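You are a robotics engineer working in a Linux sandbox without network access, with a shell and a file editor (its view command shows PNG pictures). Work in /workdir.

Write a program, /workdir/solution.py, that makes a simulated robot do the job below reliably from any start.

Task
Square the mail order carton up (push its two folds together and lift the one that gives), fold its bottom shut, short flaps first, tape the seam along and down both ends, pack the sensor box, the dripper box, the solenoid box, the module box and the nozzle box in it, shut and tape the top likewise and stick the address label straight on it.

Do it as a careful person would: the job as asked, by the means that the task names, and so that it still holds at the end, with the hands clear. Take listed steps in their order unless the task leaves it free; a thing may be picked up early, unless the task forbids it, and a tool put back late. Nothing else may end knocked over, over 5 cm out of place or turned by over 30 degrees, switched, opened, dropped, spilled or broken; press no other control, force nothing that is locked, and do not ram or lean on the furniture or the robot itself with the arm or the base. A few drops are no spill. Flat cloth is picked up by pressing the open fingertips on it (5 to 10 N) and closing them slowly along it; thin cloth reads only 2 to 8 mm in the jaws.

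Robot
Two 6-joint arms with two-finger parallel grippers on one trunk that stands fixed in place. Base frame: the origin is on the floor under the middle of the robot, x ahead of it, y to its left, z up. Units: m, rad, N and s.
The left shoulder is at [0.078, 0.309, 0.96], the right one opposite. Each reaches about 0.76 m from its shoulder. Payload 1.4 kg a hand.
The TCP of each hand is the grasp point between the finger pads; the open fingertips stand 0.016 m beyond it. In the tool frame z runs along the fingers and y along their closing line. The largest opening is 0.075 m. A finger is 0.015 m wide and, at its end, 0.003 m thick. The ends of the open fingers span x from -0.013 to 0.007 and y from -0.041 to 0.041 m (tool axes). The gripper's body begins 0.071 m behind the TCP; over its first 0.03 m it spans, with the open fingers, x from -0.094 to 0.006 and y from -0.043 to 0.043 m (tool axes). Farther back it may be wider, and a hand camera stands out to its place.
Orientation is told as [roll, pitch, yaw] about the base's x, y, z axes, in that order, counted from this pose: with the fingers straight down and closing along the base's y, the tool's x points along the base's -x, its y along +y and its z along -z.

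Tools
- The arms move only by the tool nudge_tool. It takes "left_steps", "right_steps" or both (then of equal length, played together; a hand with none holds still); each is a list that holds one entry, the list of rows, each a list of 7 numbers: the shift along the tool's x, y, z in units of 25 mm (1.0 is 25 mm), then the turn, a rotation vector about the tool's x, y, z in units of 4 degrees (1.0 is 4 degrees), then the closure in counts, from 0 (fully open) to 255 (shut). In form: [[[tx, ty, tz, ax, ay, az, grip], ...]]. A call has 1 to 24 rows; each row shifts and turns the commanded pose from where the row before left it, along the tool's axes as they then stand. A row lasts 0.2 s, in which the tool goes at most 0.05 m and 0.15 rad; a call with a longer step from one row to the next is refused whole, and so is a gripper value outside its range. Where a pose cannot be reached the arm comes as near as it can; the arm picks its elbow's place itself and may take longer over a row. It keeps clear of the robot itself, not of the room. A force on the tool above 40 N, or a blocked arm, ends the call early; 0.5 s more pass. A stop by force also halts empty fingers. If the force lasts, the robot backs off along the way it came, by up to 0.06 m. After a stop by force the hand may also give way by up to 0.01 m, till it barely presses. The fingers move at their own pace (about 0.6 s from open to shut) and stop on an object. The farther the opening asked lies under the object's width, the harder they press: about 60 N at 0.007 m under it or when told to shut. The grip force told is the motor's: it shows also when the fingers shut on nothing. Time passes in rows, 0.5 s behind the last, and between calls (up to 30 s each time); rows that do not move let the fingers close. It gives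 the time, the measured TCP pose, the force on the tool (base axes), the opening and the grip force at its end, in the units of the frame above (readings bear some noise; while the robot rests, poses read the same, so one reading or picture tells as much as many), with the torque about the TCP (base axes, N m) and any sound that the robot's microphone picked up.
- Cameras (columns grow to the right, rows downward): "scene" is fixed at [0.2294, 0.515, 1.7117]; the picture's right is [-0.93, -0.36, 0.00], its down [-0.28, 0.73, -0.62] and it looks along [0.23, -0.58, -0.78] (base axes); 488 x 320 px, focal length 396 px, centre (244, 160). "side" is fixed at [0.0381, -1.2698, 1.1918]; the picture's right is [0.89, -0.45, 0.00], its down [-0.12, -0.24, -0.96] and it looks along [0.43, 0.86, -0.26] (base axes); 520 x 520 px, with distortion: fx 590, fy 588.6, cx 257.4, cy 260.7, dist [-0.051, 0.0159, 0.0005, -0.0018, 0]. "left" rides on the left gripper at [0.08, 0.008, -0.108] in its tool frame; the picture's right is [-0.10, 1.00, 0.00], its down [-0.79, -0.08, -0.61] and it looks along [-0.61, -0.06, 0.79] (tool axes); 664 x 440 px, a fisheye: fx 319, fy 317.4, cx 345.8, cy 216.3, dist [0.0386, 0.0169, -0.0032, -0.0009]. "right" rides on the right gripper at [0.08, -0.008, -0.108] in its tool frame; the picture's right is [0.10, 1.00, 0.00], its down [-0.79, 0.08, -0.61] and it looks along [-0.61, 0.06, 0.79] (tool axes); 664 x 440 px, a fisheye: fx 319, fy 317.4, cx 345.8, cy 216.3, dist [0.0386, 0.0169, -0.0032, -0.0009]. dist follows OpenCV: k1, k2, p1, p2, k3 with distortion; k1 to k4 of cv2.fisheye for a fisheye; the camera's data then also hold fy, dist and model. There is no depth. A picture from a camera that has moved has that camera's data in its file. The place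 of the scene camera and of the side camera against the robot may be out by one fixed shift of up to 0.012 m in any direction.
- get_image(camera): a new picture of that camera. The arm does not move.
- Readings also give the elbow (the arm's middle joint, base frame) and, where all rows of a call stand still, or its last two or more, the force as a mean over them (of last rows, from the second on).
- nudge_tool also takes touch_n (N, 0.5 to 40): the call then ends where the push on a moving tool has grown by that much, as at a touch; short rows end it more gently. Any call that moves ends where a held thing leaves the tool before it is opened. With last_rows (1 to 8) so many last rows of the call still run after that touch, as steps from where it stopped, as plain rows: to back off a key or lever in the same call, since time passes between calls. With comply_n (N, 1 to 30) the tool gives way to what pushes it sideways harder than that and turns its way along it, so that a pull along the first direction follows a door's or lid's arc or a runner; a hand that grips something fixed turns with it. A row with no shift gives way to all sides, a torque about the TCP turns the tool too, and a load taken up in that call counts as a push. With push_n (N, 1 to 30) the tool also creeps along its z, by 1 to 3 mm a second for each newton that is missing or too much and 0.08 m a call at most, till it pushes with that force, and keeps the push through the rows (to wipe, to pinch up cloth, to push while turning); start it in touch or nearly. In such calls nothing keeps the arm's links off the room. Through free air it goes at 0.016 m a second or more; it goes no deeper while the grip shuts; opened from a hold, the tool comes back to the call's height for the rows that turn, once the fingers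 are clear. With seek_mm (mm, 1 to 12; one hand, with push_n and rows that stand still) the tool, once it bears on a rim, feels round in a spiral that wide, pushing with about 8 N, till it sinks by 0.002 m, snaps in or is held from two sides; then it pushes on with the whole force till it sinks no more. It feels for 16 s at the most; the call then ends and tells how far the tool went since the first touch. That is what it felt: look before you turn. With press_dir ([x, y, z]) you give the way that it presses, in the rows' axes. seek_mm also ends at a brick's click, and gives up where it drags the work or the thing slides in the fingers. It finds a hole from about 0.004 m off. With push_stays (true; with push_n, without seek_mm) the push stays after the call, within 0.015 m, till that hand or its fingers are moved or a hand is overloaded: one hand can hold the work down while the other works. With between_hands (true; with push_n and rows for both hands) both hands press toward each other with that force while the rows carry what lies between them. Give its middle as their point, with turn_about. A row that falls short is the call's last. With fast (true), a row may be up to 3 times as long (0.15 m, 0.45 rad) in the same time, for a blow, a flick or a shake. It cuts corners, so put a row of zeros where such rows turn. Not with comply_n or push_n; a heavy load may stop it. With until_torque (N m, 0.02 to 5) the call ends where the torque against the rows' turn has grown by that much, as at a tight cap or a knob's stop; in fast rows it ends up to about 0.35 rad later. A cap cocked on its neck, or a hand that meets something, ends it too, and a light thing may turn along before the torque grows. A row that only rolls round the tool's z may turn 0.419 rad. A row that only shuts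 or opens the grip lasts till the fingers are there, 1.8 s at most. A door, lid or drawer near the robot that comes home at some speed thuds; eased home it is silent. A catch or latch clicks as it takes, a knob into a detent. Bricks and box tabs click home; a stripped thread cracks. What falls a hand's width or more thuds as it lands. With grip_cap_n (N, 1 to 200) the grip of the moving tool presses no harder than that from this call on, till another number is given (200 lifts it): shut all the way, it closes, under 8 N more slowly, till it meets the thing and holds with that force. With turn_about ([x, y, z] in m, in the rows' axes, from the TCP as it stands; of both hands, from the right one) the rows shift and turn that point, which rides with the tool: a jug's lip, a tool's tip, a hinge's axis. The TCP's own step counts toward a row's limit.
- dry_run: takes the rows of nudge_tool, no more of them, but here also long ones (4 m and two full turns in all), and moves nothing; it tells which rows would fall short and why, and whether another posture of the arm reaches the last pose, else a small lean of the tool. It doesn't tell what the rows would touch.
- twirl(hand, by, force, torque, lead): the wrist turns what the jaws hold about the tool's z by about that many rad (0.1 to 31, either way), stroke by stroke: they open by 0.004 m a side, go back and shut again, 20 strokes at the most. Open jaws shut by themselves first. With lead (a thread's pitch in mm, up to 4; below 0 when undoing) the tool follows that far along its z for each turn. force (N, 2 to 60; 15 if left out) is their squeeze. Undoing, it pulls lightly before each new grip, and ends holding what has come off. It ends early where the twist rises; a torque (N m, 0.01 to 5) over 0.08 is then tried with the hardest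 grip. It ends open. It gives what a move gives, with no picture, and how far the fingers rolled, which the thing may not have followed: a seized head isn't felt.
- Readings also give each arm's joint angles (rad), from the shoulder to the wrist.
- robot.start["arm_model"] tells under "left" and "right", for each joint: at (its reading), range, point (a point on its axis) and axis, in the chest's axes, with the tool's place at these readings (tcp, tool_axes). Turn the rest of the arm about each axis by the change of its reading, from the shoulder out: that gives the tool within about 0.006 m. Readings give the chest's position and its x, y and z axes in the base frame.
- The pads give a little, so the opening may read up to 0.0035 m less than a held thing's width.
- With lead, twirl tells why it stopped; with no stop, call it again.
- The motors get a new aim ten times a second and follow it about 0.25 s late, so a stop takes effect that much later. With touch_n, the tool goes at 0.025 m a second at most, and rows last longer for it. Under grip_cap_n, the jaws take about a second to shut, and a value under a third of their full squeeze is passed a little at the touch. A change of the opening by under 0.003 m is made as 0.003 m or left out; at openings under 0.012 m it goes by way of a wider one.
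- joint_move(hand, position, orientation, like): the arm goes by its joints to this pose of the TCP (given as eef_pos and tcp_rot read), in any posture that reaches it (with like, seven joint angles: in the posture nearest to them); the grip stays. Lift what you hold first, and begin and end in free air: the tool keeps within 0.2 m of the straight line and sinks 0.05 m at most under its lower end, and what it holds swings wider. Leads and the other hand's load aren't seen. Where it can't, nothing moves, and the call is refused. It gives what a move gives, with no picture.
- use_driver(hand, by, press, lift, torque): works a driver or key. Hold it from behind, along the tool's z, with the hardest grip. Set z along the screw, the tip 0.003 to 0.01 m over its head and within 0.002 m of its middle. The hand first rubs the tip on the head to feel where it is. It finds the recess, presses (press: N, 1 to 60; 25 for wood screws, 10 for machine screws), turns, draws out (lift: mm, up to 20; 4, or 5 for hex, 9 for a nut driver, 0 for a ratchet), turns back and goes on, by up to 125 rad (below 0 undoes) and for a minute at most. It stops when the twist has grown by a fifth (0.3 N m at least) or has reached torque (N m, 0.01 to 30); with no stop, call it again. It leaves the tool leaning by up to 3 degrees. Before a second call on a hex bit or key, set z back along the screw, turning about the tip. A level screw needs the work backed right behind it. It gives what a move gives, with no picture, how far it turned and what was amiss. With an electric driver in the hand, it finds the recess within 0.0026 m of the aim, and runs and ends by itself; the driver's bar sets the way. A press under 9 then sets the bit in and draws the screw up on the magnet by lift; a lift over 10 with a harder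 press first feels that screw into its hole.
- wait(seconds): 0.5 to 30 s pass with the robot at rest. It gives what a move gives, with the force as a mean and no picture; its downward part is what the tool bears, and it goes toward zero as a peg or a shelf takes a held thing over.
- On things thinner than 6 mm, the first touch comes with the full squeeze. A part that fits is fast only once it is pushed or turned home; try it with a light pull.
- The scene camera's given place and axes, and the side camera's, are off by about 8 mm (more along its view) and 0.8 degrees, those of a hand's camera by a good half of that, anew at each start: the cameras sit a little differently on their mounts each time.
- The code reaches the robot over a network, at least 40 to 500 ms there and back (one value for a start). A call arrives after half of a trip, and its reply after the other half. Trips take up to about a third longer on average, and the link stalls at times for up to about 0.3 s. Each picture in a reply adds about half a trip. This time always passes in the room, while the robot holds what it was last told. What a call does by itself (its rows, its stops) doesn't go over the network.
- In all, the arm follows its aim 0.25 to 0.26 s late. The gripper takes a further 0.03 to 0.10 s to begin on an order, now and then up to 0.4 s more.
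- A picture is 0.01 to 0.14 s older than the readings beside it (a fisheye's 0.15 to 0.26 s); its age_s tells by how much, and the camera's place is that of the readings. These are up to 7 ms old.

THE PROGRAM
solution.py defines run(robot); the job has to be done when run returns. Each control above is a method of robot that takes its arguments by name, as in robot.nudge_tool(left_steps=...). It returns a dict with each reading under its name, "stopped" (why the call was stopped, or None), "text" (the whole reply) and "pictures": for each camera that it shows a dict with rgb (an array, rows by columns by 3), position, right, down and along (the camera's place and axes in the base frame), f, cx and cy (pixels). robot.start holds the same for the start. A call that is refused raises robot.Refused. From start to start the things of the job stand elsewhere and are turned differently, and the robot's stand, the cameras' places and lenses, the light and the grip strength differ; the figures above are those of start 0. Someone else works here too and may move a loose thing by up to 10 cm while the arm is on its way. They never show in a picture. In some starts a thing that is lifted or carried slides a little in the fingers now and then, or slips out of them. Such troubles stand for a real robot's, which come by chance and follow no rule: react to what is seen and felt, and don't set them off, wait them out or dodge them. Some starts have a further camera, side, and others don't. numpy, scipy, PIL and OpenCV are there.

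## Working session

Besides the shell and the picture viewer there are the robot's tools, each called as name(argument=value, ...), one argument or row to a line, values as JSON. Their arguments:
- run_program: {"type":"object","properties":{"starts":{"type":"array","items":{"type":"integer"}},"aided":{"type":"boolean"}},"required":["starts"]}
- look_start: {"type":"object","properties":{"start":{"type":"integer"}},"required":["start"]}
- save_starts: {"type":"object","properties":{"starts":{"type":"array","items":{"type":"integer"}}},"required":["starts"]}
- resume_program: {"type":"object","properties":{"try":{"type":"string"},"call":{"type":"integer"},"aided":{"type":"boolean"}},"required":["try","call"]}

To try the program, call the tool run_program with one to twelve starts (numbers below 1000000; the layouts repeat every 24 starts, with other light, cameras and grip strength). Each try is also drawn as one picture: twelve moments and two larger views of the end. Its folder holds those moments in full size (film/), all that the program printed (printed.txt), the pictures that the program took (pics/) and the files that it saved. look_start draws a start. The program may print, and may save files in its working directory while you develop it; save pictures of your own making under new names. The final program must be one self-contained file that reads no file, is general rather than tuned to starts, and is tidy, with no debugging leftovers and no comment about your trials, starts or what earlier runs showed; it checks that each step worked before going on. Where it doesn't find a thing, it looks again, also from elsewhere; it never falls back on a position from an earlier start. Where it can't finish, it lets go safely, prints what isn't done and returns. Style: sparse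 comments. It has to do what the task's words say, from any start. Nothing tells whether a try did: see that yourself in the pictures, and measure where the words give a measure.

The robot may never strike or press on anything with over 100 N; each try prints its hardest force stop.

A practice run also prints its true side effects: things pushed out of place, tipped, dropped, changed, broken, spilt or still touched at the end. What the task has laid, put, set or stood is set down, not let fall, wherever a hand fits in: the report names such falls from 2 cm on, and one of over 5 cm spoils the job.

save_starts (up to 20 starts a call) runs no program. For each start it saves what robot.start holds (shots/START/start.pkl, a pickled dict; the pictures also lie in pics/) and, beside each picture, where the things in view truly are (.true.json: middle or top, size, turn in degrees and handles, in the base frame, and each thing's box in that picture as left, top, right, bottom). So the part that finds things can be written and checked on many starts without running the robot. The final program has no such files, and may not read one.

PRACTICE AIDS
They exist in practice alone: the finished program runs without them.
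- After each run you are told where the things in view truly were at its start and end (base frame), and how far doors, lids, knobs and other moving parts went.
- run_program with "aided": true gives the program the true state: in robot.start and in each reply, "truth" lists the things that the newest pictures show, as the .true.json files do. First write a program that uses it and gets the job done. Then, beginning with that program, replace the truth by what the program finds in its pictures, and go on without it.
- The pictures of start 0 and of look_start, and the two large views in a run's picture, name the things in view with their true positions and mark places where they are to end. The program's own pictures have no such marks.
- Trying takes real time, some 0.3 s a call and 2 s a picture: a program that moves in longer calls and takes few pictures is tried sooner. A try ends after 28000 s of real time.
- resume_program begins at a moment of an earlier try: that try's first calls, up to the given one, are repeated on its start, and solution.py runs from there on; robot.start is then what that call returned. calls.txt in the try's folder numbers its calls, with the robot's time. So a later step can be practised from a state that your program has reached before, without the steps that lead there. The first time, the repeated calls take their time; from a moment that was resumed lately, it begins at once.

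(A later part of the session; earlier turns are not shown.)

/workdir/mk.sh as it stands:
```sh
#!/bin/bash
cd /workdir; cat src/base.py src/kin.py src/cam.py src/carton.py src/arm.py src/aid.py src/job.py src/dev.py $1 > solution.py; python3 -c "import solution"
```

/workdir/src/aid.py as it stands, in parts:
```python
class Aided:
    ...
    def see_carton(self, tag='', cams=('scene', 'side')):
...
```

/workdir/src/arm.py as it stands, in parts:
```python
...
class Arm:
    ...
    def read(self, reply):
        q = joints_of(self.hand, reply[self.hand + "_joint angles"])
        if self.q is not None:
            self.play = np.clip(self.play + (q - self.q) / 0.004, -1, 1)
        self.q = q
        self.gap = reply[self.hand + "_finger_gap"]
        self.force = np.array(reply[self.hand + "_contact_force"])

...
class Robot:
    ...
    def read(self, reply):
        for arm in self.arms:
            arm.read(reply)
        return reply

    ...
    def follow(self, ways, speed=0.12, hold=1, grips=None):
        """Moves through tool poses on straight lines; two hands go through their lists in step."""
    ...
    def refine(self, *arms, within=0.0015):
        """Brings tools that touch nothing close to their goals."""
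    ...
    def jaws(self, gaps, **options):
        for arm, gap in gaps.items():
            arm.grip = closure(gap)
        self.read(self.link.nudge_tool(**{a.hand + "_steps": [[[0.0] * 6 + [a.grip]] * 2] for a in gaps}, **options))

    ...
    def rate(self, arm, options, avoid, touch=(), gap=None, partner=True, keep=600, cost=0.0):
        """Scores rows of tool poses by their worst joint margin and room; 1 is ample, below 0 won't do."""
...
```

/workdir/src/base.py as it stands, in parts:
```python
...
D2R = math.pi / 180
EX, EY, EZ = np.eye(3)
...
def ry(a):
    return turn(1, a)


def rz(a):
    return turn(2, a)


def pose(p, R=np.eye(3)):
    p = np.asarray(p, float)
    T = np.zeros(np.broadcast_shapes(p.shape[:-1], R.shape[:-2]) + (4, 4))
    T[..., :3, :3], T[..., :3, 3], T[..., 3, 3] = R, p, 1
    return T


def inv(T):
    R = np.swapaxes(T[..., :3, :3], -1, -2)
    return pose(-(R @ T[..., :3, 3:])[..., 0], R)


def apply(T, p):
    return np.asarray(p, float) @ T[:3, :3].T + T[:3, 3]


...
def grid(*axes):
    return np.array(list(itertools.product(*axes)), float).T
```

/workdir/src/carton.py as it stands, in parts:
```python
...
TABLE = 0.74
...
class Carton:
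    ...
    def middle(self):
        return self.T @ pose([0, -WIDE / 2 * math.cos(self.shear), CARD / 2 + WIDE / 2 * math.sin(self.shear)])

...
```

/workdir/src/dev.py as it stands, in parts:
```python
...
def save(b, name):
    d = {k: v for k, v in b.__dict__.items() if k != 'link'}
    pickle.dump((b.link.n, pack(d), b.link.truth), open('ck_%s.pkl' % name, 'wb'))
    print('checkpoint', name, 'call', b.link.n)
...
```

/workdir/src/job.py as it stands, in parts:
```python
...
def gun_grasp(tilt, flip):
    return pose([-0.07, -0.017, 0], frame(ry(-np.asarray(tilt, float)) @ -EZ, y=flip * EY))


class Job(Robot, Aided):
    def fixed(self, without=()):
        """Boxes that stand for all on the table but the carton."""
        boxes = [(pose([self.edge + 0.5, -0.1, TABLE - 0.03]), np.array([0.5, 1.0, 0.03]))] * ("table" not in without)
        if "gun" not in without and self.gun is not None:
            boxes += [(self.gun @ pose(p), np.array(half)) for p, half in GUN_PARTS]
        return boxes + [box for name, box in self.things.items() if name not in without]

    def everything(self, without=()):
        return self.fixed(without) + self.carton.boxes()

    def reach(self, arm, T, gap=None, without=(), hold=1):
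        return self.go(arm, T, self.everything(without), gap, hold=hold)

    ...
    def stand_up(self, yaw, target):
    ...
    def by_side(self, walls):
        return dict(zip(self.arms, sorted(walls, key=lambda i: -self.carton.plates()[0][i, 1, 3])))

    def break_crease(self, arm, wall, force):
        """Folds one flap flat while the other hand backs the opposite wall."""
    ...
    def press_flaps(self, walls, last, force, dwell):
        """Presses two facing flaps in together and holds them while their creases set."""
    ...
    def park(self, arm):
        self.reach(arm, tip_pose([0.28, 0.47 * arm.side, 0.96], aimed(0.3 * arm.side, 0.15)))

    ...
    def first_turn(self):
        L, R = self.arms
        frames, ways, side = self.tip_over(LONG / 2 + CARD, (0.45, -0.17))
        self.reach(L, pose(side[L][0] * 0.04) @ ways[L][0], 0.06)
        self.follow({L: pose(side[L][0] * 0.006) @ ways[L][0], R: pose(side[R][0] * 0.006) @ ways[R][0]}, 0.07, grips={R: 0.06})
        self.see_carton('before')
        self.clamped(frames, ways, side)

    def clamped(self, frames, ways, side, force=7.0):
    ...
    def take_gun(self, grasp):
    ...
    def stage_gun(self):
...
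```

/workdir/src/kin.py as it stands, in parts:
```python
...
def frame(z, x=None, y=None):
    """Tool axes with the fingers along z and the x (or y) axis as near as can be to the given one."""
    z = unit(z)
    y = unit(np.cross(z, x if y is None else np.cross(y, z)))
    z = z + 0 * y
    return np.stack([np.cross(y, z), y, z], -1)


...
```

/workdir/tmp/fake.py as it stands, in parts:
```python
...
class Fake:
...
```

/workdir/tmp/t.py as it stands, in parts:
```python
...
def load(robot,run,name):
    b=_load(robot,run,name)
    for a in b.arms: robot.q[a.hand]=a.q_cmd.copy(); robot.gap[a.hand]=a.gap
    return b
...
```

```bash
cd /workdir; cat src/job.py; cat exp15.py
```

```text
# ---------------------------------------------------------------- the job
GUN_PARTS = [([0.04, 0.007, 0], [0.052, 0.052, 0.029]), ([-0.09, -0.017, 0], [0.064, 0.012, 0.017]),
             ([0.125, -0.038, 0], [0.03, 0.025, 0.027])]
GUN_BALLS = np.array([[0.04 + 0.03 * math.cos(a), 0.007 + 0.03 * math.sin(a), 0, 0.03] for a in np.arange(6) * math.pi / 3]
                     + [[0.138, -0.044, z, 0.018] for z in (-0.012, 0.012)] + [[0.105, -0.03, 0, 0.026]]
                     + [[x, -0.017, 0, 0.017] for x in (-0.14, -0.11, -0.08, -0.05, -0.02)])
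GUN_HIGH = TABLE + 0.029
ROLLER, ROLLER_R = np.array([0.143, -0.051, 0]), 0.011


def gun_grasp(tilt, flip):
    return pose([-0.07, -0.017, 0], frame(ry(-np.asarray(tilt, float)) @ -EZ, y=flip * EY))


class Job(Robot, Aided):
    def fixed(self, without=()):
        """Boxes that stand for all on the table but the carton."""
        boxes = [(pose([self.edge + 0.5, -0.1, TABLE - 0.03]), np.array([0.5, 1.0, 0.03]))] * ("table" not in without)
        if "gun" not in without and self.gun is not None:
            boxes += [(self.gun @ pose(p), np.array(half)) for p, half in GUN_PARTS]
        return boxes + [box for name, box in self.things.items() if name not in without]

    def everything(self, without=()):
        return self.fixed(without) + self.carton.boxes()

    def reach(self, arm, T, gap=None, without=(), hold=1):
        return self.go(arm, T, self.everything(without), gap, hold=hold)

    def square(self):
        L, R, c = self.left, self.right, self.carton
        C, yaw = c.T, math.atan2(c.T[1, 0], c.T[0, 0])
        table, *rest = self.fixed()
        rim = np.array([-HIGH_LONG - FLAP, -0.025, CARD / 2])
        tips = apply(C, rim + [[-0.035, 0, 0.05], [-0.02, 0, 0.016], [0.010, 0, 0]])
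        heading, lean, roll = grid(np.arange(-60, 21, 10), np.arange(35, 66, 5), np.arange(-120, 121, 15)) * D2R
        A = aimed(yaw + heading, lean, roll)
        options = tip_pose(tips, A[:, None])
        opened = [box for a in (40, 90, 125) for box in c.but(shear=a * D2R).boxes(without=(0, 4, 8, 9, 10, 11))]
        pin = options[self.choose(L, options, rest, [table] + opened, 0, False, what="holding the lower layer",
                                  cost=np.abs(A[:, 2, 0]) + 0.3 * np.abs(heading) + np.abs(lean - 0.95))]

        def on_wall(angle, radius, off):
            a = angle * D2R
            return apply(C, [-0.03, -LONG / 2 - radius * math.cos(a) - off * math.sin(a),
                             CARD / 2 + radius * math.sin(a) - off * math.cos(a)])

        tips = [on_wall(2, 0.19, -0.05), on_wall(2, 0.188, 0.006), on_wall(2, 0.166, 0.008), on_wall(12, 0.164, 0.008),
                on_wall(25, 0.163, 0.009), on_wall(40, 0.158, 0.009), on_wall(55, 0.148, 0.007)]
        tips += [on_wall(a, 0.13, CARD) for a in (70, 85, 100, 113, 124, 138, 115, 95, 80)]
        heading, lean, roll = grid(np.arange(30, 101, 5), np.arange(30, 66, 5), np.arange(-120, 121, 15)) * D2R
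        options = tip_pose(tips, aimed(yaw + heading, lean, roll)[:, None])
        hull = aimed(heading, lean, roll) @ FINGER_HULL.T
        ramp = np.arctan2(hull[:, 2], -hull[:, 1]).max(-1)
        k = self.choose(R, options, rest, [table], 0, L.solve(pin[-1])[0], 2 * ramp, "lifting the fold")
        arc = options[k]
        print('ramp', ramp[k] / D2R, heading[k] / D2R, lean[k] / D2R, roll[k] / D2R)  #dev
        self.reach(L, pin[0], 0)
        self.reach(R, arc[0], 0)
        self.follow({L: pin[1], R: arc[1]}, 0.06)
        self.refine(L, R)
        self.follow({L: pin[2]}, 0.03)
        L.push = -16.0 * EZ
        self.settle(L)
        inward = unit(pin[2, :3, 3] - arc[2, :3, 3])
        for k, push, lift in ((1, 0, -3), (2, 4, -3), (3, 8, 1.5), (4, 6, 1.5), (5, 4, 1), (6, 2, 0)):
            R.push = push * inward + lift * EZ
            self.follow({R: arc[k]}, 0.04, hold=0)
        R.push = None
        self.follow({R: arc[7:-3]}, 0.08)
        self.link.wait(seconds=8)
        self.follow({R: arc[-3:]}, 0.08, hold=0)
        L.push = None
        self.follow({L: pin[::-1], R: pose(-0.05 * C[:3, 1]) @ arc[-1]}, 0.08)
        self.see_carton('square')

    def tumble(self, yaw, target):
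        """Frames of the carton's middle as it makes a quarter turn away from the robot and comes to a new place."""
        c = self.carton
        M = c.middle
        across = M[:3, np.abs(M[1, :3]).argmax()]
        now = wrap(math.atan2(across[1], across[0]) - math.pi / 2, math.pi)
        start = pose(M[:3, 3], rz(now))
        corners = np.vstack([apply(inv(start) @ P, h * grid(*[(-1, 1)] * 3).T) for P, h in c.boxes()])
        frames = []
        for t, angle, lift in ((0, 0, 0), (0.1, 3, 0.03), (0.4, 15, 0.025), (0.7, 30, 0.02), (0.9, 45, 0.02), (1, 62, 0.02),
                               (1, 78, 0.02), (1, 90, 0.025), (1, 90, 0)):
            A = rz(now + (yaw - now) * min(t, angle / 70)) @ ry(angle * D2R)
            frames.append(pose([*(M[:2, 3] * (1 - t) + np.array(target) * t), TABLE + lift - (corners @ A[2]).min()], A))
        return np.array(frames)

    def stand_up(self, yaw, target):
        L, c = self.left, self.carton
        frames = self.tumble(yaw, target)
        plates = c.plates()[0]
        k = 4 + np.argmax(plates[4:, 2, 3] - plates[4:, 0, 3])
        flap = inv(frames[0]) @ plates[k]
        heading, side, along = grid(np.arange(-65, 21, 5) * D2R, (1, -1), (-0.02, 0, 0.02))
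        G = pose(np.c_[0 * along + flap[0, 3] - FLAP / 2 + 0.02, along, 0 * along + flap[2, 3]],
                 frame(rz(heading)[..., 0], y=side[:, None] * EZ))
        ways = frames @ G[:, None]
        ways = np.concatenate([ways[:, :1] @ pose([0, 0, -0.06]), ways], 1)
        fits = self.rate(L, ways[:, :2], c.boxes(without=(k,)), gap=0.03, partner=False) > 0.3
        way = ways[self.choose(L, ways, self.fixed(), gap=0.03, partner=False, cost=20.0 * ~fits + 10 * np.abs(along), what="standing the carton up")]
        self.reach(L, way[0], 0.06)
        self.refine(L, within=0.004)
        self.follow({L: way[1]}, 0.06)
        self.jaws({L: 0}, grip_cap_n=30)
        L.load = (0.1, apply(inv(way[1]), frames[0, :3, 3]))
        self.follow({L: way[2:9]}, 0.1)
        L.load = None
        self.follow({L: way[9]}, 0.03)
        self.jaws({L: 0.05}, grip_cap_n=200)
        self.follow({L: pose(0.05 * EZ) @ L.goal @ pose([0, 0, -0.02])}, 0.06)
        self.see_carton('stands')

    def tip_way(self, arm, tips, normals, states, touched, partner, what):
        """Poses of the shut fingertips that push along the normals at these points, as the carton goes through states."""
        heading, lean, roll = grid(np.arange(-75, 76, 15), np.arange(10, 81, 10), np.arange(-105, 106, 15)) * D2R
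        A = aimed(arm.heading(tips[0]) + heading, lean, roll)
        return self.thread(arm, tip_pose(np.array(tips)[:, None], A), [self.fixed() + s.boxes(without=touched) for s in states],
                           [[s.boxes()[k] for k in touched] for s in states], 0, partner, 1 - normals @ A[:, :, 2].T, what)

    def flap_way(self, arm, wall, states, offs, partner=None):
        end = self.carton.upper
        k = 4 + 4 * end + wall
        normals = np.array([s.plates()[0][k, :3, 2] for s in states])
        tips = [s.on_flap(end, wall, 0.07, 0, off) for s, off in zip(states, offs)]
        return self.tip_way(arm, tips, normals, states, (k,), partner, "folding a flap"), normals

    def by_side(self, walls):
        return dict(zip(self.arms, sorted(walls, key=lambda i: -self.carton.plates()[0][i, 1, 3])))

    def break_crease(self, arm, wall, force):
        """Folds one flap flat while the other hand backs the opposite wall."""
        c, brace, end = self.carton, self.other(arm), self.carton.upper
        first = c.flaps[end, wall]
        angles = np.r_[first, np.linspace(first, 88 * D2R, max(2, round((88 - first / D2R) / 15) + 1))]
        offs = np.r_[0.025, 0 * angles[1:]]
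        states = [c.folded(end, (wall,), a) for a in angles]
        way, normals = self.flap_way(arm, wall, states, offs)
        facing = (wall + 2) % 4
        W = c.plates()[0][facing]
        inward = W[:3, 2]
        tips = [apply(W, [(2 * end - 1) * 0.035, 0, -CARD / 2 - off]) for off in offs]
        backing = self.tip_way(brace, tips, np.tile(inward, (len(tips), 1)), states, (facing, 4 + 4 * end + facing),
                               arm.solve(way)[0], "backing the carton")
        self.reach_both({arm: way[0], brace: backing[0]}, 0)
        self.refine(*self.arms, within=0.003)
        k, shift = 1, np.zeros(3)
        for _ in range(len(way) + 6):
            arm.push = unit(normals[k] + normals[k - 1]) * force * (0.4 if k == 1 else 1)
            brace.push = -inward * min(arm.push @ inward + 2 * abs(arm.push[2]) * 0.15, 0)
            self.follow({arm: pose(shift) @ way[k], brace: backing[k]}, 0.06)
            shift = np.clip((brace.tip - tips[1]) @ inward, -0.03, 0.015) * inward
            lag = (apply(way[k], arm.point) + shift - arm.tip) @ normals[k]
            if k > 1:
                force = np.clip(force + 200 * (lag - 0.003), 3, 13)
            print('  step %.0f shift %.0f lag %.0f force %.1f' % (angles[k] / D2R, shift @ inward * 1e3, lag * 1e3, force))  #dev
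            k += lag < 0.012
            if k == len(way):
                break
        arm.push = brace.push = None
        back = [j for j in range(k - 1, 0, -1) if angles[j] > 25 * D2R or j == k - 1]
        self.follow({arm: pose(shift) @ np.array([*way[back], pose(-0.02 * normals[back[-1]]) @ way[back[-1]]]),
                     brace: pose(shift - 0.03 * inward) @ brace.goal}, 0.12)
        self.see_carton('broken%d' % wall)

    def press_flaps(self, walls, last, force, dwell):
        """Presses two facing flaps in together and holds them while their creases set."""
        c, end = self.carton, self.carton.upper
        first = c.flaps[end, list(walls)].min()
        angles = np.r_[first, np.linspace(first, last, max(2, round((last - first) / (18 * D2R)) + 1))]
        states = [c.folded(end, walls, a) for a in angles]
        ways, normals, partner = {}, {}, None
        for arm, wall in self.by_side(walls).items():
            ways[arm], normals[arm] = self.flap_way(arm, wall, states, np.r_[0.025, 0 * angles[1:]], partner)
            partner = arm.solve(ways[arm])[0]
        self.reach_both({arm: way[0] for arm, way in ways.items()}, 0)
        self.refine(*self.arms, within=0.003)
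        for k in range(1, len(angles)):
            for arm in self.arms:
                arm.push = normals[arm][k] * force * min(k / 3, 1)
            self.follow({arm: ways[arm][k] for arm in self.arms}, 0.07, hold=0)
        self.link.wait(seconds=dwell)
        self.see_carton('held')  #dev
        for arm in self.arms:
            arm.push = None
        back = [k for k in range(len(angles) - 1, 0, -1) if angles[k] > 0.45 * last]
        self.follow({arm: [*ways[arm][back], pose(0.03 * EZ) @ ways[arm][back[-1]]] for arm in self.arms}, 0.1)
        self.see_carton('pressed')

    def reach_both(self, goals, gap=None):
        """Brings both hands to their poses, first the one whose place isn't taken by the other."""
        order = sorted(goals, key=lambda arm: -self.clearance(arm, arm.solve(goals[arm])[0], ()))
        if self.clearance(order[0], order[0].solve(goals[order[0]])[0], ()) < 0.02:
            self.park(order[1])
        for arm in order:
            self.reach(arm, goals[arm], gap)

    def park(self, arm):
        self.reach(arm, tip_pose([0.28, 0.47 * arm.side, 0.96], aimed(0.3 * arm.side, 0.15)))

    def clamp_poses(self, arm, frames, half, avoid):
        """Tool poses that keep two fingertips on a side wall as the carton goes through these frames."""
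        t = np.linspace(0, 1, len(frames))
        leans = np.arange(15, 56, 10)
        inward, about, a0, a1, a2 = grid((1, -1), np.arange(0, 41, 5) * D2R, *[leans * D2R] * 3)
        lean = np.outer(a0, np.maximum(1 - 2 * t, 0)) + np.outer(a1, 1 - np.abs(2 * t - 1)) + np.outer(a2, np.maximum(2 * t - 1, 0))
        normal, along = -arm.side * EY, ry(about)[:, None, :, 0]
        fingers = normal * np.cos(lean)[..., None] + along * np.sin(lean)[..., None]
        options = frames @ tip_pose([0, arm.side * half, 0], frame(fingers, x=inward[:, None, None] * normal))
        steep = lean.max(1) > np.where(inward > 0, 56, 36) * D2R
        cost = 20 * steep + 0.3 * (np.abs(a1 - a0) + np.abs(a2 - a1))
        return options[self.choose(arm, options, avoid, (), 0.06, False, cost, "turning the carton")]

    def tip_over(self, half, target):
        """Clamps the carton between the hands and gives it a quarter turn away from the robot."""
        c = self.carton
        M = c.middle
        across = M[:3, np.abs(M[1, :3]).argmax()]
        yaw = wrap(math.atan2(across[1], across[0]) - math.pi / 2, math.pi)
        start = pose(M[:3, 3], rz(yaw))
        corners = np.vstack([apply(inv(start) @ P, h * grid(*[(-1, 1)] * 3).T) for P, h in c.but(shear=math.pi / 2).boxes()])
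        frames = []
        for t, angle, lift in ((0, 0, 0), (0.1, 0, 0.015), (0.4, 12, 0.012), (0.7, 28, 0.012), (0.9, 45, 0.012), (1, 62, 0.012),
                               (1, 78, 0.012), (1, 90, 0.015), (1, 90, -0.002)):
            A = rz(yaw * (1 - t)) @ ry(angle * D2R)
            frames.append(pose([*(M[:2, 3] * (1 - t) + np.array(target) * t), TABLE + lift - (corners @ A[2]).min()], A))
        frames = np.array(frames)
        ways = {arm: self.clamp_poses(arm, frames, half, self.fixed()) for arm in self.arms}
        side = {arm: frames[:, :3, 1] * arm.side for arm in self.arms}
        return frames, ways, side

    def first_turn(self):
        L, R = self.arms
        frames, ways, side = self.tip_over(LONG / 2 + CARD, (0.45, -0.17))
        self.reach(L, pose(side[L][0] * 0.04) @ ways[L][0], 0.06)
        self.follow({L: pose(side[L][0] * 0.006) @ ways[L][0], R: pose(side[R][0] * 0.006) @ ways[R][0]}, 0.07, grips={R: 0.06})
        self.see_carton('before')
        self.clamped(frames, ways, side)

    def clamped(self, frames, ways, side, force=7.0):
        for arm in self.arms:
            arm.push = -force * side[arm][0]
        self.follow({arm: ways[arm][0] for arm in self.arms}, 0.03, hold=2)
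        self.see_carton('clamped')
        self.follow({arm: ways[arm][1:5] for arm in self.arms}, 0.08)
        self.see_carton('half')
        for arm in self.arms:
            arm.push = -force * side[arm][-1]
        self.follow({arm: ways[arm][5:-1] for arm in self.arms}, 0.08)
        self.see_carton('over')
        self.follow({arm: ways[arm][-1] for arm in self.arms}, 0.03, hold=2)
        self.see_carton('down')
        for arm in self.arms:
            arm.push = None
        self.follow({arm: pose(side[arm][-1] * 0.035) @ ways[arm][-1] for arm in self.arms}, 0.06)
        self.see_carton('free')

    def gun_ways(self, gun, grasp):
        T = gun @ grasp
        return np.stack([pose(0.02 * EZ) @ T @ pose([0, 0, -0.05]), T, pose(0.04 * EZ) @ T], -3)

    def take_gun(self, grasp):
        R = self.right
        way = self.gun_ways(self.gun, grasp)
        self.reach(R, way[0], 0.07)
        self.refine(R, within=0.003)
        self.follow({R: way[1]}, 0.06)
        self.refine(R, within=0.003)
        self.jaws({R: 0}, grip_cap_n=200)
        self.grasp = grasp
        R.load = (0.45, apply(inv(grasp), [0, 0.01, 0.01]))
        R.held = np.c_[apply(inv(grasp), GUN_BALLS[:, :3]), GUN_BALLS[:, 3]]
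        self.follow({R: way[2]}, 0.06)
        self.gun = None

    def put_gun(self, gun):
        R = self.right
        way = self.gun_ways(gun, self.grasp)
        self.reach(R, way[2])
        self.refine(R, within=0.003)
        self.follow({R: way[1]}, 0.04)
        R.load = R.held = None
        self.settle(R)
        self.gun = gun
        self.jaws({R: 0.07})
        self.follow({R: way[0]}, 0.08)

    def stage_gun(self):
        R = self.right
        x, y, yaw, tilt = grid(np.arange(0.42, 0.6, 0.02), np.arange(-0.68, -0.4, 0.02), np.arange(30, 121, 10) * D2R,
                               np.arange(0, 46, 15) * D2R)
        spots = pose(np.c_[x, y, 0 * x + GUN_HIGH], rz(yaw))
        grasp = gun_grasp(tilt, 1)
        ways = np.concatenate([self.gun_ways(self.gun, grasp), self.gun_ways(spots, grasp), self.gun_ways(spots, gun_grasp(0.1, -1))], 1)
        balls = GUN_BALLS[:, :3] @ np.swapaxes(spots[:, :3, :3], 1, 2) + spots[:, None, :3, 3]
        room = (box_distance(balls, self.everything(("gun", "table"))) - GUN_BALLS[:, 3]).min(-1)
        cost = 20.0 * (room < 0.08) + 20.0 * (balls[..., 0].min(-1) < self.edge + 0.03) + norm(spots[:, :3, 3] - self.gun[:3, 3])
        k = self.choose(R, ways, self.everything(("gun", "table")), partner=False, cost=cost, what="turning the tape gun")
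        print('stage', x[k], y[k], yaw[k] / D2R, tilt[k] / D2R, R.solve(ways[k])[1])  #dev
        self.take_gun(grasp[k])
        self.put_gun(spots[k])

    def seam_frame(self):
        """Frame on the middle of the shut flaps: x along the seam toward the left, z up."""
        M = self.carton.middle
        yaw = wrap(math.atan2(M[1, 1], M[0, 1]) - 2.1, math.pi) + 2.1
        return pose([*M[:2, 3], M[2, 3] + HIGH_LONG + CARD / 2], rz(yaw))

    def rolling(self, S, along, up, tilt):
        """The tool's pose with the gun's roller at this place in the seam's frame."""
        c, s = math.cos(tilt * D2R), math.sin(tilt * D2R)
        A = np.array([[s, -c, 0], [0, 0, 1], [-c, -s, 0]])
        return S @ pose(np.array([along, 0, up]) - A @ ROLLER, A) @ self.grasp

    def hold_seam(self, S, along, partner):
        L, c = self.left, self.carton
        lean, twist, flip = grid(np.arange(-30, 61, 10) * D2R, np.arange(-20, 21, 10) * D2R, (1, -1))
        A = rz(twist) @ frame(ry(lean) @ -EZ, y=flip[:, None] * EY)
        options = S @ tip_pose([[along, 0, 0.075], [along, 0, 0.03], [along, 0, 0]], A[:, None])
        shut = c.folded(c.upper, (0, 2), math.pi / 2)
        k = self.choose(L, options, self.fixed(), shut.boxes(), 0.075, partner, np.abs(twist) + 0.5 * np.abs(lean - 0.3), "holding the flaps")
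        print('hold', lean[k] / D2R, twist[k] / D2R, flip[k], L.solve(options[k])[1])  #dev
        self.reach(L, options[k, 0], 0.075)
        self.refine(L, within=0.003)
        L.push = -8 * EZ
        self.follow({L: options[k, 1]}, 0.05, hold=0)
        L.push = -18 * EZ
        self.follow({L: options[k, 2]}, 0.04, hold=2)
        self.carton = shut
def run(robot):
    b=load(robot,33,'pre'); L,R=b.arms
    S=b.seam_frame(); s=S[:3,0]; E=LONG/2+CARD; r=ROLLER_R
    g=lambda *a: b.rolling(S,*a); shot=lambda t,c=(): gunshot(b,t,S,c)
    for beta,F in ((-10,3),(-10,5),(-10,7),(5,3),(5,5)):
        R.push=None
        b.follow({R:g(-E-r-0.012,-0.04,beta)},0.08); b.refine(R,within=0.003)
        b.follow({R:g(-E-r+0.002,-0.04,beta)},0.04,hold=0)
        R.push=F*s; b.settle(R,hold=2)
        b.follow({R:g(-E-r+0.002,-0.012,beta)},0.03,hold=1); shot('w%d_%d'%(beta,F),('side',))
    R.push=None
    b.follow({R:[g(-E-r,0.02,0),g(-E+0.025,0.02,0),g(-E+0.025,r,0)]},0.03,hold=1); shot('top')
    for k,F in enumerate((1,2,3,4)):
        R.push=-F*EZ
        b.follow({R:g(-E+0.05+0.025*k,r,0)},0.03,hold=1); shot('t%d'%F)
    shot('z',('side','scene'))
```

```bash
cd /workdir; cat tmp/fake.py tmp/t.py; for i in 10 11 12 13 14; do echo "--- $i"; cat exp$i.py; done; cat tmp/tp.py; python3 - <<'E'
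import json
for s in range(24):
    T={}
    import glob
    for f in sorted(glob.glob('shots/%d/pics/*.true.json'%s)):
        d=json.load(open(f))
        d=d if isinstance(d,list) else d.get('things',d)
        for t in d: T[t['name']]=t
    c=T['mail order carton']
    print(s,'c %.2f %.2f %4.0f'%(*c['centre'][:2],wr) if (wr:=(c['yaw']+180)%180-90) is not None else '', ' '.join('%s %.2f %.2f'%(n[:3],*T[n]['centre'][:2]) for n in ('sensor box','dripper box','solenoid box','module box','nozzle box','address label') if n in T), 'lab yaw %.0f'%T['address label']['yaw'] if 'address label' in T else '', len(glob.glob('shots/%d/pics/*.png'%s)))
E
```

```text
# offline stand-in: ideal arms, truth follows the program's own belief
exec(open('/workdir/solution.py').read())
class Fake:
    class Refused(Exception): pass
    def __init__(self,s=0):
        self.start=pickle.load(open(f'/workdir/shots/{s}/start.pkl','rb'))
        self.start['truth']=sum((json.load(open(f))['things'] for f in glob.glob(f'/workdir/shots/{s}/pics/*.true.json')),[])
        self.q={h:joints_of(h,self.start[h+'_joint angles']) for h in SIDE}; self.gap={h:0.075 for h in SIDE}; self.rows=0
    def reply(self):
        r={'stopped':None,'text':''}
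        for h,q in self.q.items():
            s=-SIDE[h]; r[h+'_joint angles']=[s*q[0],q[1],0,q[2]+math.pi/2,q[3]+math.pi/2,s*q[4]+math.pi/2,s*q[5]]
            r[h+'_finger_gap']=self.gap[h]; r[h+'_contact_force']=[0,0,0]
        return r
    def joint_move(self,**k): return self.reply()
    def wait(self,**k): return self.reply()
    def nudge_tool(self,**k):
        for h in SIDE:
            if h+'_steps' in k:
                T=fk(h,self.q[h])
                for r in k[h+'_steps'][0]: T=T@pose(np.array(r[:3])*0.025,rotv(np.array(r[3:6])*4*D2R)); self.gap[h]=0.075*(1-r[6]/255)
                self.q[h]=ik(h,T)[0]; n=len(k[h+'_steps'][0])
        self.rows+=n
        return self.reply()
import json,glob
exec(open('/workdir/tmp/fake.py').read())
Job.see_carton=lambda *a,**k:None
def errs(b): print(b.left.q,b.right.q)
def gunpos(*a): pass
def pics(*a,**k): pass
def gunshot(b,tag,*a,**k): print(tag,b.right.q)
_load=load
def load(robot,run,name):
    b=_load(robot,run,name)
    for a in b.arms: robot.q[a.hand]=a.q_cmd.copy(); robot.gap[a.hand]=a.gap
    return b
os.chdir('/workdir/tmp'); t=time.time(); f=Fake(); run(f); print(time.time()-t,f.rows)
--- 10
def run(robot):
    b=fresh(robot); L,R=b.arms
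    rng=np.random.default_rng(1)
    def show(a,t):
        print('%s %s e mm %s dq %s way %s lag %s'%(a.hand[0],t,((a.T-a.goal)[:3,3]*1e3).round(1),((a.wanted-a.q)*1e3).round().astype(int),a.way,((a.q_cmd-a.q)*1e3).round().astype(int)))
    for a in b.arms:
        for k in range(3):
            p=np.array([0.42+0.06*k,a.side*(0.22-0.08*k)-0.1,0.86])
            T=tip_pose(p,aimed(a.heading(p)+rng.normal()*0.3,0.5+0.2*k,rng.normal()*0.5))
            b.reach(a,T); show(a,'go ')
            for i in range(2):
                a.learn(); b.settle(a,hold=1); show(a,'set')
            for d in ([0.02,0,-0.015],[0,0.015,0]):
                a.learn(); b.follow({a:pose(d)@a.goal},0.04); show(a,'mov')
        b.reach(a,tip_pose([0.3,0.35*a.side,0.95],aimed(0,0.1)))
--- 11
def run(robot):
    b=load(robot,18,'sq'); L,R=b.arms; c=b.carton; A=R.goal[:3,:3]; C=c.T.copy()
    def w(angle,radius=0.13,off=CARD,x=-0.03):
        a=angle*D2R
        return tip_pose(apply(C,[x,-LONG/2-radius*math.cos(a)-off*math.sin(a),CARD/2+radius*math.sin(a)-off*math.cos(a)]),A)
    last=85
    for a,t in ((120,15),(45,0),(128,0),(45,0),(128,10),(45,0),(136,0),(45,0),(136,5),(45,0),(136,25),(45,0)):
        b.follow({R:[w(t) for t in np.linspace(last,a,2+abs(a-last)//12)[1:]]},0.1,hold=2); last=a
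        if t: b.link.wait(seconds=t)
        b.see_carton('a%d_%d'%(a,t),('side',))
--- 12
def on_flap(c, i, angle, radius, along, off=0.0, end=0):
    f = c.flaps.copy(); f[end, i] = angle * D2R
    P = c.but(flaps=f).plates()[0][4 + 4 * end + i]
    s = 2 * end - 1
    return apply(P, [s * (radius - FLAP / 2), along, -CARD / 2 - off])
def run(robot):
    b=load(robot,18,'sq'); L,R=b.arms; c=b.carton
    table,*rest=b.fixed()
    sq=c.but(shear=math.pi/2); al=0.058
    tips=[on_flap(sq,1,a,r,al) for a,r in ((0,0.07),(30,0.07),(60,0.07),(90,0.06),(115,0.05),(135,0.045))]
    heading, lean, roll = grid(np.arange(-30, 41, 10), np.arange(40, 81, 5), np.arange(-120, 121, 15)) * D2R
    A=aimed(heading,lean,roll)
    opt=tip_pose(tips,A[:,None])
    k=b.choose(R,opt,rest+[table]+sq.boxes(without=(5,6,1)),(),0,cost=np.abs(lean-1.2)); print(heading[k]/D2R,lean[k]/D2R,roll[k]/D2R)
    A=A[k]
    def w(a,r,off=0): return tip_pose(on_flap(c.but(shear=90*D2R),1,a,r,al,off),A)
    b.follow({R:[between(R.goal,w(0,0.0,0.006),t) for t in (0.5,1)]},0.05); b.see_carton('low',('side',))
    b.follow({R:w(0,0.07,0.004)},0.05); b.see_carton('pre',('side',))
    b.follow({R:[w(10,0.07),w(20,0.07)]},0.05,hold=2); b.see_carton('p20',('side',))
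    b.follow({R:[w(45,0.07)]},0.05,hold=2); b.see_carton('p45',('side',))
    b.follow({R:[w(70,0.07),w(90,0.06)]},0.05,hold=2); b.see_carton('p90',('side',))
    b.follow({R:[w(60,0.07),w(30,0.07),w(10,0.07)]},0.05,hold=2); b.see_carton('r',('side',))
    b.follow({R:[w(30,0.07),w(60,0.07),w(90,0.06),w(115,0.05),w(135,0.045)]},0.05,hold=2); b.see_carton('p135',('side','right')); errs(b)
    b.follow({R:[w(110,0.05),w(85,0.06),w(50,0.07)]},0.05,hold=2); b.see_carton('r2',('side',))
    b.follow({R:[w(85,0.06),w(115,0.05),w(135,0.04),w(160,0.03)]},0.05,hold=2); b.see_carton('p160',('side','right')); errs(b)
    b.follow({R:[w(130,0.04),w(110,0.05),w(85,0.06),w(50,0.07)]},0.05,hold=2); b.see_carton('r3',('side','right'))
    save(b,'fold')
--- 13
def run(robot):
    b=fresh(robot); L,R=b.arms; c=b.carton
    p=apply(c.T,[-0.02,-0.09,0.0125])
    for name,A in (('tip',aimed(0,0.3)),('xplus',aimed(0,0.75)),('yside',aimed(0,0.75,1.57))):
        p=apply(c.T,[-0.03,-0.09,0.0125])
        b.reach(R,tip_pose(p+[0,0,0.04],A),0)
        b.follow({R:tip_pose(p,A)},0.05); R.push=-8*EZ; b.settle(R)
        for d in (0.03,0):
            b.follow({R:tip_pose(p+[0,-d,0],A)},0.04); b.see_carton(name,('side',))
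        R.push=None; b.follow({R:tip_pose(p+[0,0,0.04],A)})
    q=apply(c.T,[-0.03,0.06,0.009]); A=aimed(-0.7,0.6)
    b.reach(L,tip_pose(q+[0,0,0.04],A),0); b.follow({L:tip_pose(q,A)},0.05); L.push=-25*EZ; b.settle(L)
    for name,A in (('tip',aimed(0,0.3)),('xplus',aimed(0,0.75)),('yside',aimed(-0.2,0.75,1.57))):
        p=apply(c.T,[0,-0.11,0.0125])
        b.reach(R,tip_pose(p+[0,0,0.03],A),0)
        for h,f in ((0.03,0),(0,10)):
            b.follow({R:tip_pose(p+[0,0,h],A)},0.05); R.push=-f*EZ; b.settle(R); out=[]
            for d in (0.03,-0.03,0.03,-0.03):
                b.follow({R:tip_pose(p+[d,0,h],A)},0.04); out.append(np.r_[R.force,(R.T-R.goal)[0,3]*1e3])
            print(name,f,np.round(out,1).tolist())
        R.push=None; b.follow({R:tip_pose(p+[0,0,0.04],A)})
    b.see_carton('end',('side',))
--- 14
def run(robot):
    b=load(robot,23,'sq'); L,R=b.arms; b.shown='l'
    b.stand_up(0.45,(0.475,-0.15)); save(b,'up')
exec(open('/workdir/tmp/fake.py').read())
b=load(Fake(),33,'pre'); L,R=b.arms; E=LONG/2+CARD; r=ROLLER_R
L.cal=CAL_MEAN.copy(); R.cal=CAL_MEAN.copy(); L.push=None; b.things={}
def trial(x,y,psi,top,tilt=0.1):
    S=pose([x,y,top],rz(psi*D2R))
    b.grasp=gun_grasp(tilt,-1); R.held=np.c_[apply(inv(b.grasp),GUN_BALLS[:,:3]),GUN_BALLS[:,3]]
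    first=np.array([b.rolling(S,*p) for p in [(-E-r-0.02,-0.035,-10),(-E-r,0.01,-10),(-0.05,r,-10)]])
    last=np.array([b.rolling(S,*p) for p in [(0.1,r,-40),(E+r,0,-48),(E+r,-0.08,-48),(E+0.05,-0.06,-25)]])
    m=min(R.solve(first)[1].min(),R.solve(last)[1].min())
    if m<0.05: return '  -  (%5.2f)      '%m
    heading,lean,roll,s,t=grid(np.arange(-75,31,15)*D2R,np.arange(10,71,15)*D2R,np.arange(-90,91,45)*D2R,(-0.07,-0.02,0.03,0.08),(-0.06,0,0.06))
    O=tip_pose(apply(S,np.c_[s,t,0*s]),aimed(L.heading(S[:3,3])+heading,lean,roll))
    q,mm=L.solve(O); k=np.flatnonzero(mm>0.15)
    if not len(k): return '  no reach       '
    box=[(S@pose([0,0,-0.05]),np.array([E,0.0885,0.05]))]
    room=np.min([b.clearance(L,q[k],b.fixed(),box,0,p) for p in R.solve(last)[0]],0)
    part=np.min([b.clearance(L,q[k],(),(),0,p) for p in R.solve(last)[0]],0)
    part[room<np.minimum(part,0.004)]=-1
    j=k[part.argmax()]
    return '%3.0f m%.2f s%2.0f t%2.0f l%2.0f'%(part.max()*1e3,m,s[j]*100,t[j]*100,lean[j]/D2R)
for top in (0.931,0.8445):
  for x,y in ((0.46,-0.22),(0.46,-0.14),(0.46,-0.06),(0.51,-0.22),(0.51,-0.14),(0.51,-0.06)):
    print(top,x,y,' | '.join('%d: %s'%(p,trial(x,y,p,top)) for p in (120,130,140,150,160)))
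0 c 0.53 -0.20    0 sen 0.72 -0.10 dri 0.41 0.03 sol 0.67 0.16 mod 0.42 0.18 noz 0.62 -0.02 add 0.70 0.04 lab yaw -90 4
1 c 0.48 -0.20    5 sen 0.51 0.08 dri 0.37 0.02 sol 0.47 -0.02 mod 0.46 0.25 noz 0.62 0.07 add 0.68 -0.04 lab yaw -84 4
2 c 0.50 -0.17    8 sen 0.52 0.11 dri 0.41 0.02 sol 0.61 0.25 mod 0.49 0.25 noz 0.71 -0.07 add 0.70 0.10 lab yaw -76 4
3 c 0.53 -0.24    0 sen 0.59 0.00 dri 0.64 0.13 sol 0.43 0.15 mod 0.41 -0.01 noz 0.54 0.15 add 0.70 -0.01 lab yaw -90 4
4 c 0.46 -0.24   18 sen 0.56 -0.03 dri 0.46 0.00 sol 0.42 0.10 mod 0.41 0.19 noz 0.66 0.10 add 0.75 -0.03 lab yaw -86 4Traceback (most recent call last):
  File "<stdin>", line 9, in <module>
KeyError: 'mail order carton'
```

View /workdir/start0/pics/000_scene.png

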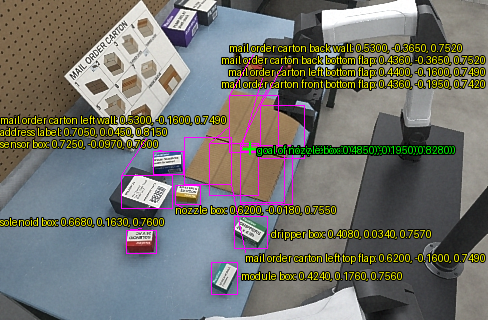

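```bash
cd /workdir; python3 - <<'E'
import json,glob
for s in range(24):
    T={}
    for f in sorted(glob.glob('shots/%d/pics/*.true.json'%s)):
        for t in json.load(open(f))['things']: T[t['name']]=t
    c=T.get('mail order carton') or T['mail order carton front top flap']
    l=T.get('address label')
    print(s,'c %.2f %.2f %3.0f|'%(*c['centre'][:2],(c['yaw']+180)%180-90), ' '.join('%.2f,%.2f'%tuple(T[n]['centre'][:2]) if n in T else '?' for n in ('sensor box','dripper box','solenoid box','module box','nozzle box')), '|lab %.2f,%.2f %.0f'%(*l['centre'][:2],l['yaw']+90) if l else '', 'side' if len(glob.glob('shots/%d/pics/*.png'%s))==4 else '')
E
```

```text
0 c 0.53 -0.20   0| 0.72,-0.10 0.41,0.03 0.67,0.16 0.42,0.18 0.62,-0.02 |lab 0.70,0.04 0 side
1 c 0.48 -0.20   5| 0.51,0.08 0.37,0.02 0.47,-0.02 0.46,0.25 0.62,0.07 |lab 0.68,-0.04 6 side
2 c 0.50 -0.17   8| 0.52,0.11 0.41,0.02 0.61,0.25 0.49,0.25 0.71,-0.07 |lab 0.70,0.10 14 side
3 c 0.53 -0.24   0| 0.59,0.00 0.64,0.13 0.43,0.15 0.41,-0.01 0.54,0.15 |lab 0.70,-0.01 0 side
4 c 0.46 -0.24  18| 0.56,-0.03 0.46,0.00 0.42,0.10 0.41,0.19 0.66,0.10 |lab 0.75,-0.03 4 sideTraceback (most recent call last):
  File "<stdin>", line 8, in <module>
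KeyError: 'yaw'
```

```bash
cd /workdir; python3 - <<'E'
import json,glob
for s in range(5,24):
    T={}
    for f in sorted(glob.glob('shots/%d/pics/*.true.json'%s)):
        for t in json.load(open(f))['things']: T[t['name']]=t
    c=T.get('mail order carton') or T['mail order carton front top flap']
    l=T.get('address label')
    print(s,'c %.2f %.2f %3.0f|'%(*c['centre'][:2],(c.get('yaw',-1)+180)%180-90), ' '.join('%.2f,%.2f'%tuple(T[n]['centre'][:2]) if n in T else '?' for n in ('sensor box','dripper box','solenoid box','module box','nozzle box')), '|lab %.2f,%.2f %.0f'%(*l['centre'][:2],l['yaw']+90) if l else '', 'side' if len(glob.glob('shots/%d/pics/*.png'%s))==4 else '')
E
python3 - <<'E'
import json
d=json.load(open('/workdir/shots/0/pics/000_scene.true.json'))
print([k for k in d]); 
for t in d['things'][:3]+[t for t in d['things'] if 'goal' in t['name'] or 'label' in t['name']]: print(t)
for k in d:
    if k!='things': print(k,str(d[k])[:600])
E
```

```text
5 c 0.62 -0.23  89| 0.58,0.03 0.38,-0.02 0.51,0.12 0.41,0.11 0.39,0.22 |lab 0.67,0.02 7 side
6 c 0.46 -0.13  31| 0.58,0.26 0.49,0.11 0.45,0.20 0.40,0.08 0.45,0.32 |lab 0.69,0.12 -17 side
7 c 0.40 -0.12  15| 0.49,0.29 0.51,0.10 0.41,0.16 0.32,0.15 0.38,0.29 |lab 0.61,0.15 11 side
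8 c 0.37 -0.13  10| 0.51,0.14 0.41,0.06 0.32,0.29 0.41,0.16 0.50,0.24 |lab 0.62,0.10 -3 side
9 c 0.50 -0.16 -26| 0.50,0.07 0.33,0.14 0.60,0.24 0.41,0.10 0.51,0.25 |lab 0.62,0.10 -19 side
10 c 0.53 -0.22   8| 0.50,0.10 0.46,-0.01 0.35,0.16 0.47,0.23 0.35,0.07 |lab 0.61,0.08 -10 side
11 c 0.46 -0.10  -3| 0.46,0.22 0.48,0.10 0.42,0.32 0.38,0.07 0.56,0.21 |lab 0.67,0.08 9 side
12 c 0.47 -0.06  13| 0.60,0.28 0.36,0.38 0.40,0.25 0.40,0.15 0.32,0.14 |lab 0.64,0.14 6 side
13 c 0.48 -0.10   0| 0.55,0.25 0.44,0.09 0.46,0.20 0.55,0.07 0.40,0.31 |lab 0.66,0.14 0 side
14 c 0.53 -0.20   0| 0.60,-0.02 0.56,0.14 0.41,0.18 0.45,0.04 0.71,0.15 |lab 0.70,0.04 0 side
15 c 0.48 -0.14   0| 0.54,0.16 0.38,0.02 0.39,0.24 0.36,0.16 0.46,0.16 |lab 0.66,0.10 0 side
16 c 0.48 -0.04   0| 0.54,0.27 0.67,0.07 0.41,0.21 0.47,0.12 0.45,0.35 |lab 0.66,0.20 0 side
17 c 0.48 -0.20   0| 0.56,0.12 0.41,0.20 0.46,0.03 0.36,0.03 0.34,0.11 |lab 0.66,0.04 0 side
18 c 0.47 -0.14  13| 0.55,0.10 0.43,0.07 0.42,0.28 0.39,0.17 0.56,0.22 |lab 0.68,0.20 -24 side
19 c 0.41 -0.22  -3| 0.49,0.10 0.39,0.01 0.29,0.13 0.30,0.05 0.41,0.18 |lab 0.60,0.04 0 side
20 c 0.48 -0.22   1| 0.67,0.18 0.50,-0.02 0.51,0.19 0.61,0.04 0.47,0.08 |lab 0.74,0.06 -4 side
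21 c 0.51 -0.23   8| 0.58,-0.02 0.48,0.03 0.41,0.20 0.39,-0.06 0.57,0.18 |lab 0.70,0.03 1 side
22 c 0.50 -0.27   7| 0.39,0.05 0.48,0.04 0.47,0.16 0.54,-0.09 0.41,-0.07 |lab 0.70,-0.07 22 side
23 c 0.37 -0.18  18| 0.53,-0.01 0.44,0.04 0.34,0.17 0.32,0.05 0.51,0.17 |lab 0.65,0.04 32 side
['time_s', 'things']
{'name': 'mail order carton', 'centre': [0.53, -0.195, 0.742], 'size': [0.24, 0.101, 0.004], 'yaw': -90.0, 'tilt': 0, 'foot_top_z': [0.74, 0.743]}
{'name': 'sensor box', 'centre': [0.725, -0.097, 0.76], 'size': [0.085, 0.05, 0.04], 'yaw': -152.0, 'tilt': 0, 'foot_top_z': [0.74, 0.78], 'box': [153, 151, 183, 174]}
{'name': 'mail order carton inside', 'top': [0.485, -0.195, 0.828], 'size': [0.228, 0.158], 'yaw': -90.0}
{'name': 'address label', 'centre': [0.705, 0.045, 0.815], 'size': [0.076, 0.114, 0.0], 'yaw': -90.0, 'tilt': 0, 'foot_top_z': [0.814, 0.816], 'box': [121, 175, 172, 208]}
time_s 0.0
```

```bash
cd /workdir; cat > tmp/su.py <<'E'
exec(open('/workdir/tmp/fake.py').read())
b=load(Fake(),26,'sq'); L,R=b.arms
print(b.carton.middle[:3,3], b.carton.shear/D2R)
class Stop(Exception): pass
def choose(arm, options, avoid, touch=(), gap=None, partner=True, cost=0.0, what=''):
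    s=b.rate(arm,options,avoid,touch,gap,partner,cost=cost); k=np.argmax(s-cost-10*(s<-0.3))
    print('%5.2f'%s[k],end=' '); raise Stop
b.choose=choose; b.things={}
for t in ((0.46,-0.16),(0.46,-0.10),(0.46,-0.05),(0.5,-0.1)):
    print(t,end=' ')
    for yaw in (10,20,30,40,50,60):
        try: b.stand_up(yaw*D2R,t)
        except Stop: pass
    print()
E
python3 tmp/su.py; cat runs/032_start0/printed.txt | head -60
```

```text
[ 0.536 -0.185  0.829] 91.4
(0.46, -0.16) -0.07 -0.43  0.39  0.39  0.39  0.19 
(0.46, -0.1) -0.40  0.39  0.52  0.68  0.67  0.52 
(0.46, -0.05)  0.31  0.52  0.68  0.87  0.88  0.68 
(0.5, -0.1)  0.01 -9.56  0.39  0.50  0.52  0.39 
stopped: 
  step -2 shift -1 lag -0 force 6.5
  step 13 shift 3 lag -1 force 5.7
  step 28 shift 2 lag 7 force 6.4
  step 43 shift 4 lag 1 force 5.9
  step 58 shift 2 lag -5 force 4.4
  step 73 shift 2 lag 6 force 5.0
  step 88 shift 0 lag 1 force 4.6
[73 154s] broken2 mid [ 0.478 -0.148  0.876] X [-0. -0. -1.] Y [-0.49  0.87  0.  ] shear 88 flaps [-1 93 46 99] [2 0 0 1]
  step -1 shift 7 lag -10 force 6.5
  step 14 shift 10 lag -14 force 3.1
  step 28 shift 0 lag 5 force 3.6
  step 43 shift -20 lag 20 force 6.9
  step 43 shift -29 lag 14 force 9.1
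  step 43 shift -30 lag 7 force 10.0
  step 58 shift -30 lag 15 force 12.5
  step 58 shift -30 lag 12 force 13.0
stopped: 
  step 73 shift -22 lag -15 force 9.4
  step 88 shift -17 lag -0 force 8.8
   reach left -0.09 [-0.374  1.449 -1.354 -1.1    1.285  0.415]
[94 188s] broken0 mid [ 0.502 -0.138  0.876] X [-0.  0. -1.] Y [-0.55  0.84  0.  ] shear 88 flaps [51 92 45 99] [2 0 2 1]
[105 214s] held mid [ 0.501 -0.138  0.876] X [-0. -0. -1.] Y [-0.55  0.84  0.  ] shear 88 flaps [90 92 90 99] [2 0 4 1]
[108 217s] pressed mid [ 0.502 -0.137  0.876] X [ 0. -0. -1.] Y [-0.55  0.84 -0.  ] shear 88 flaps [53 92 53 99] [-1  0  4  1]
checkpoint long call 110
stage 0.5 -0.58 29.999999999999996 45.0 [0.602 0.532 0.496 0.403 0.471 0.431 0.244 0.248 0.247]
[132 262s] gun mid [ 0.502 -0.137  0.876] X [ 0. -0. -1.] Y [-0.54  0.84 -0.  ] shear 88 flaps [53 92 53 99] [-1  0  4  1]
checkpoint gun call 132
```

```bash
cd /workdir; python3 - <<'E'
import re
s=open('src/job.py').read()
a=s.index('    def first_turn(self):'); b=s.index('    def clamped(')
s=s[:a]+s[b:]
s+='''
    def box_grasps(self, half):
        """Tool poses in a box's frame that take it across its narrow side."""
        tilt, flip, along = grid(np.arange(-55, 56, 5) * D2R, (1, -1), (-0.015, 0, 0.015))
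        height = max(0.024 - half[2], half[2] - 0.012)
        return (pose(np.c_[along, 0 * along, 0 * along + height], frame(ry(tilt) @ -EZ, y=flip[:, None] * EY)),
                0.2 * np.abs(tilt) + 20 * np.abs(along))

    def take_box(self, arm, name, grasp):
        P, half = self.things[name]
        T = P @ grasp
        self.reach(arm, pose(0.05 * EZ) @ T, 0.075)
        self.refine(arm, within=0.003)
        self.follow({arm: T}, 0.06)
        self.jaws({arm: 0}, grip_cap_n=14)
        del self.things[name]
        corners = grid((-1, 0, 1), (-1, 1), (0,)).T * (half - half[2] * 0.8)
        arm.held = np.c_[apply(inv(grasp), corners), np.full(6, half[2] * 1.1)]
        self.follow({arm: pose(0.05 * EZ) @ T}, 0.08)
        print('took', name, arm.gap, arm.force)  #dev

    def shift_box(self, arm, name, spot):
        P, half = self.things[name]
        G, cost = self.box_grasps(half)
        ways = np.stack([P @ G, spot @ G], 1)
        grasp = G[self.choose(arm, ways, self.everything((name, "table")), self.fixed()[:1], 0.075, False, cost, "moving a box")]
        self.take_box(arm, name, grasp)
        self.reach(arm, pose(0.04 * EZ) @ spot @ grasp)
        self.follow({arm: spot @ grasp}, 0.05)
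        self.jaws({arm: 0.075})
        arm.held, self.things[name] = None, (spot, half)
        self.follow({arm: pose(0.05 * EZ) @ arm.goal}, 0.1)

    def shut_flaps(self):
        for walls, force, last, dwell in (((1, 3), 5, 150, 6), ((0, 2), 6.5, 90, 4)):
            for arm, wall in list(self.by_side(walls).items())[::-1]:
                self.break_crease(arm, wall, force)
            self.press_flaps(walls, last * D2R, force, dwell)
'''
open('src/job.py','w').write(s)
E
cat > exp16.py <<'E'
def run(robot):
    b=load(robot,26,'sq'); L,R=b.arms
    b.shift_box(L,'dripper box',pose([0.44,0.32,TABLE+0.0175],rz(0.0)))
    b.stand_up(50*D2R,(0.46,-0.10)); save(b,'up')
    b.shut_flaps(); save(b,'long')
    b.park(L); b.stage_gun(); b.take_gun(gun_grasp(0.1,-1)); b.see_carton('gun'); save(b,'gun')
E
./mk.sh exp16.py; python3 tmp/t.py 2>&1 | grep -v step | tail -30; cat runs/029_start0/printed.txt | cut -c1-200 | head
```

```text
   tight moving a box left -11.79 -0.56
Traceback (most recent call last):
  File "/workdir/tmp/t.py", line 12, in <module>
    os.chdir('/workdir/tmp'); t=time.time(); f=Fake(); run(f); print(time.time()-t,f.rows)
                                                       ~~~^^^
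  File "<string>", line 1180, in run
  File "<string>", line 1086, in shift_box
  File "<string>", line 620, in choose
Failed: the left arm has no posture for moving a box
   tight folding a flap left 0.27
   tight folding a flap right 0.51
[43 95s] f8 mid [ 0.476 -0.146  0.876] X [ 0.  0. -1.] Y [-0.48  0.88 -0.  ] shear 88 flaps [ -2 127  -2 115] [0 0 0 1]
      l err mm [ 11. -15.  24.] deg [-4. -3. -0.] F [-3.2  5.6  1.9] gap 0.0
      r err mm [-1.  8.  6.] deg [2. 0. 0.] F [-9.3 -0.7  1.1] gap 0.0
[46 98s] f9 mid [ 0.476 -0.146  0.876] X [ 0. -0. -1.] Y [-0.48  0.88 -0.  ] shear 88 flaps [ -2 140  -2 129] [0 0 0 1]
      l err mm [ 12. -18.  23.] deg [-5. -4. -0.] F [-4.2  6.   0.7] gap 0.0
      r err mm [-2.  9.  4.] deg [2. 0. 0.] F [-7.9 -1.9  0.1] gap 0.0
[49 99s] f10 mid [ 0.476 -0.146  0.876] X [-0. -0. -1.] Y [-0.48  0.88 -0.  ] shear 88 flaps [ -2 152  -2 158] [0 0 0 1]
      l err mm [  9. -14.   7.] deg [-4. -2. -0.] F [ 0.3 -1.5  2.3] gap 0.0
```

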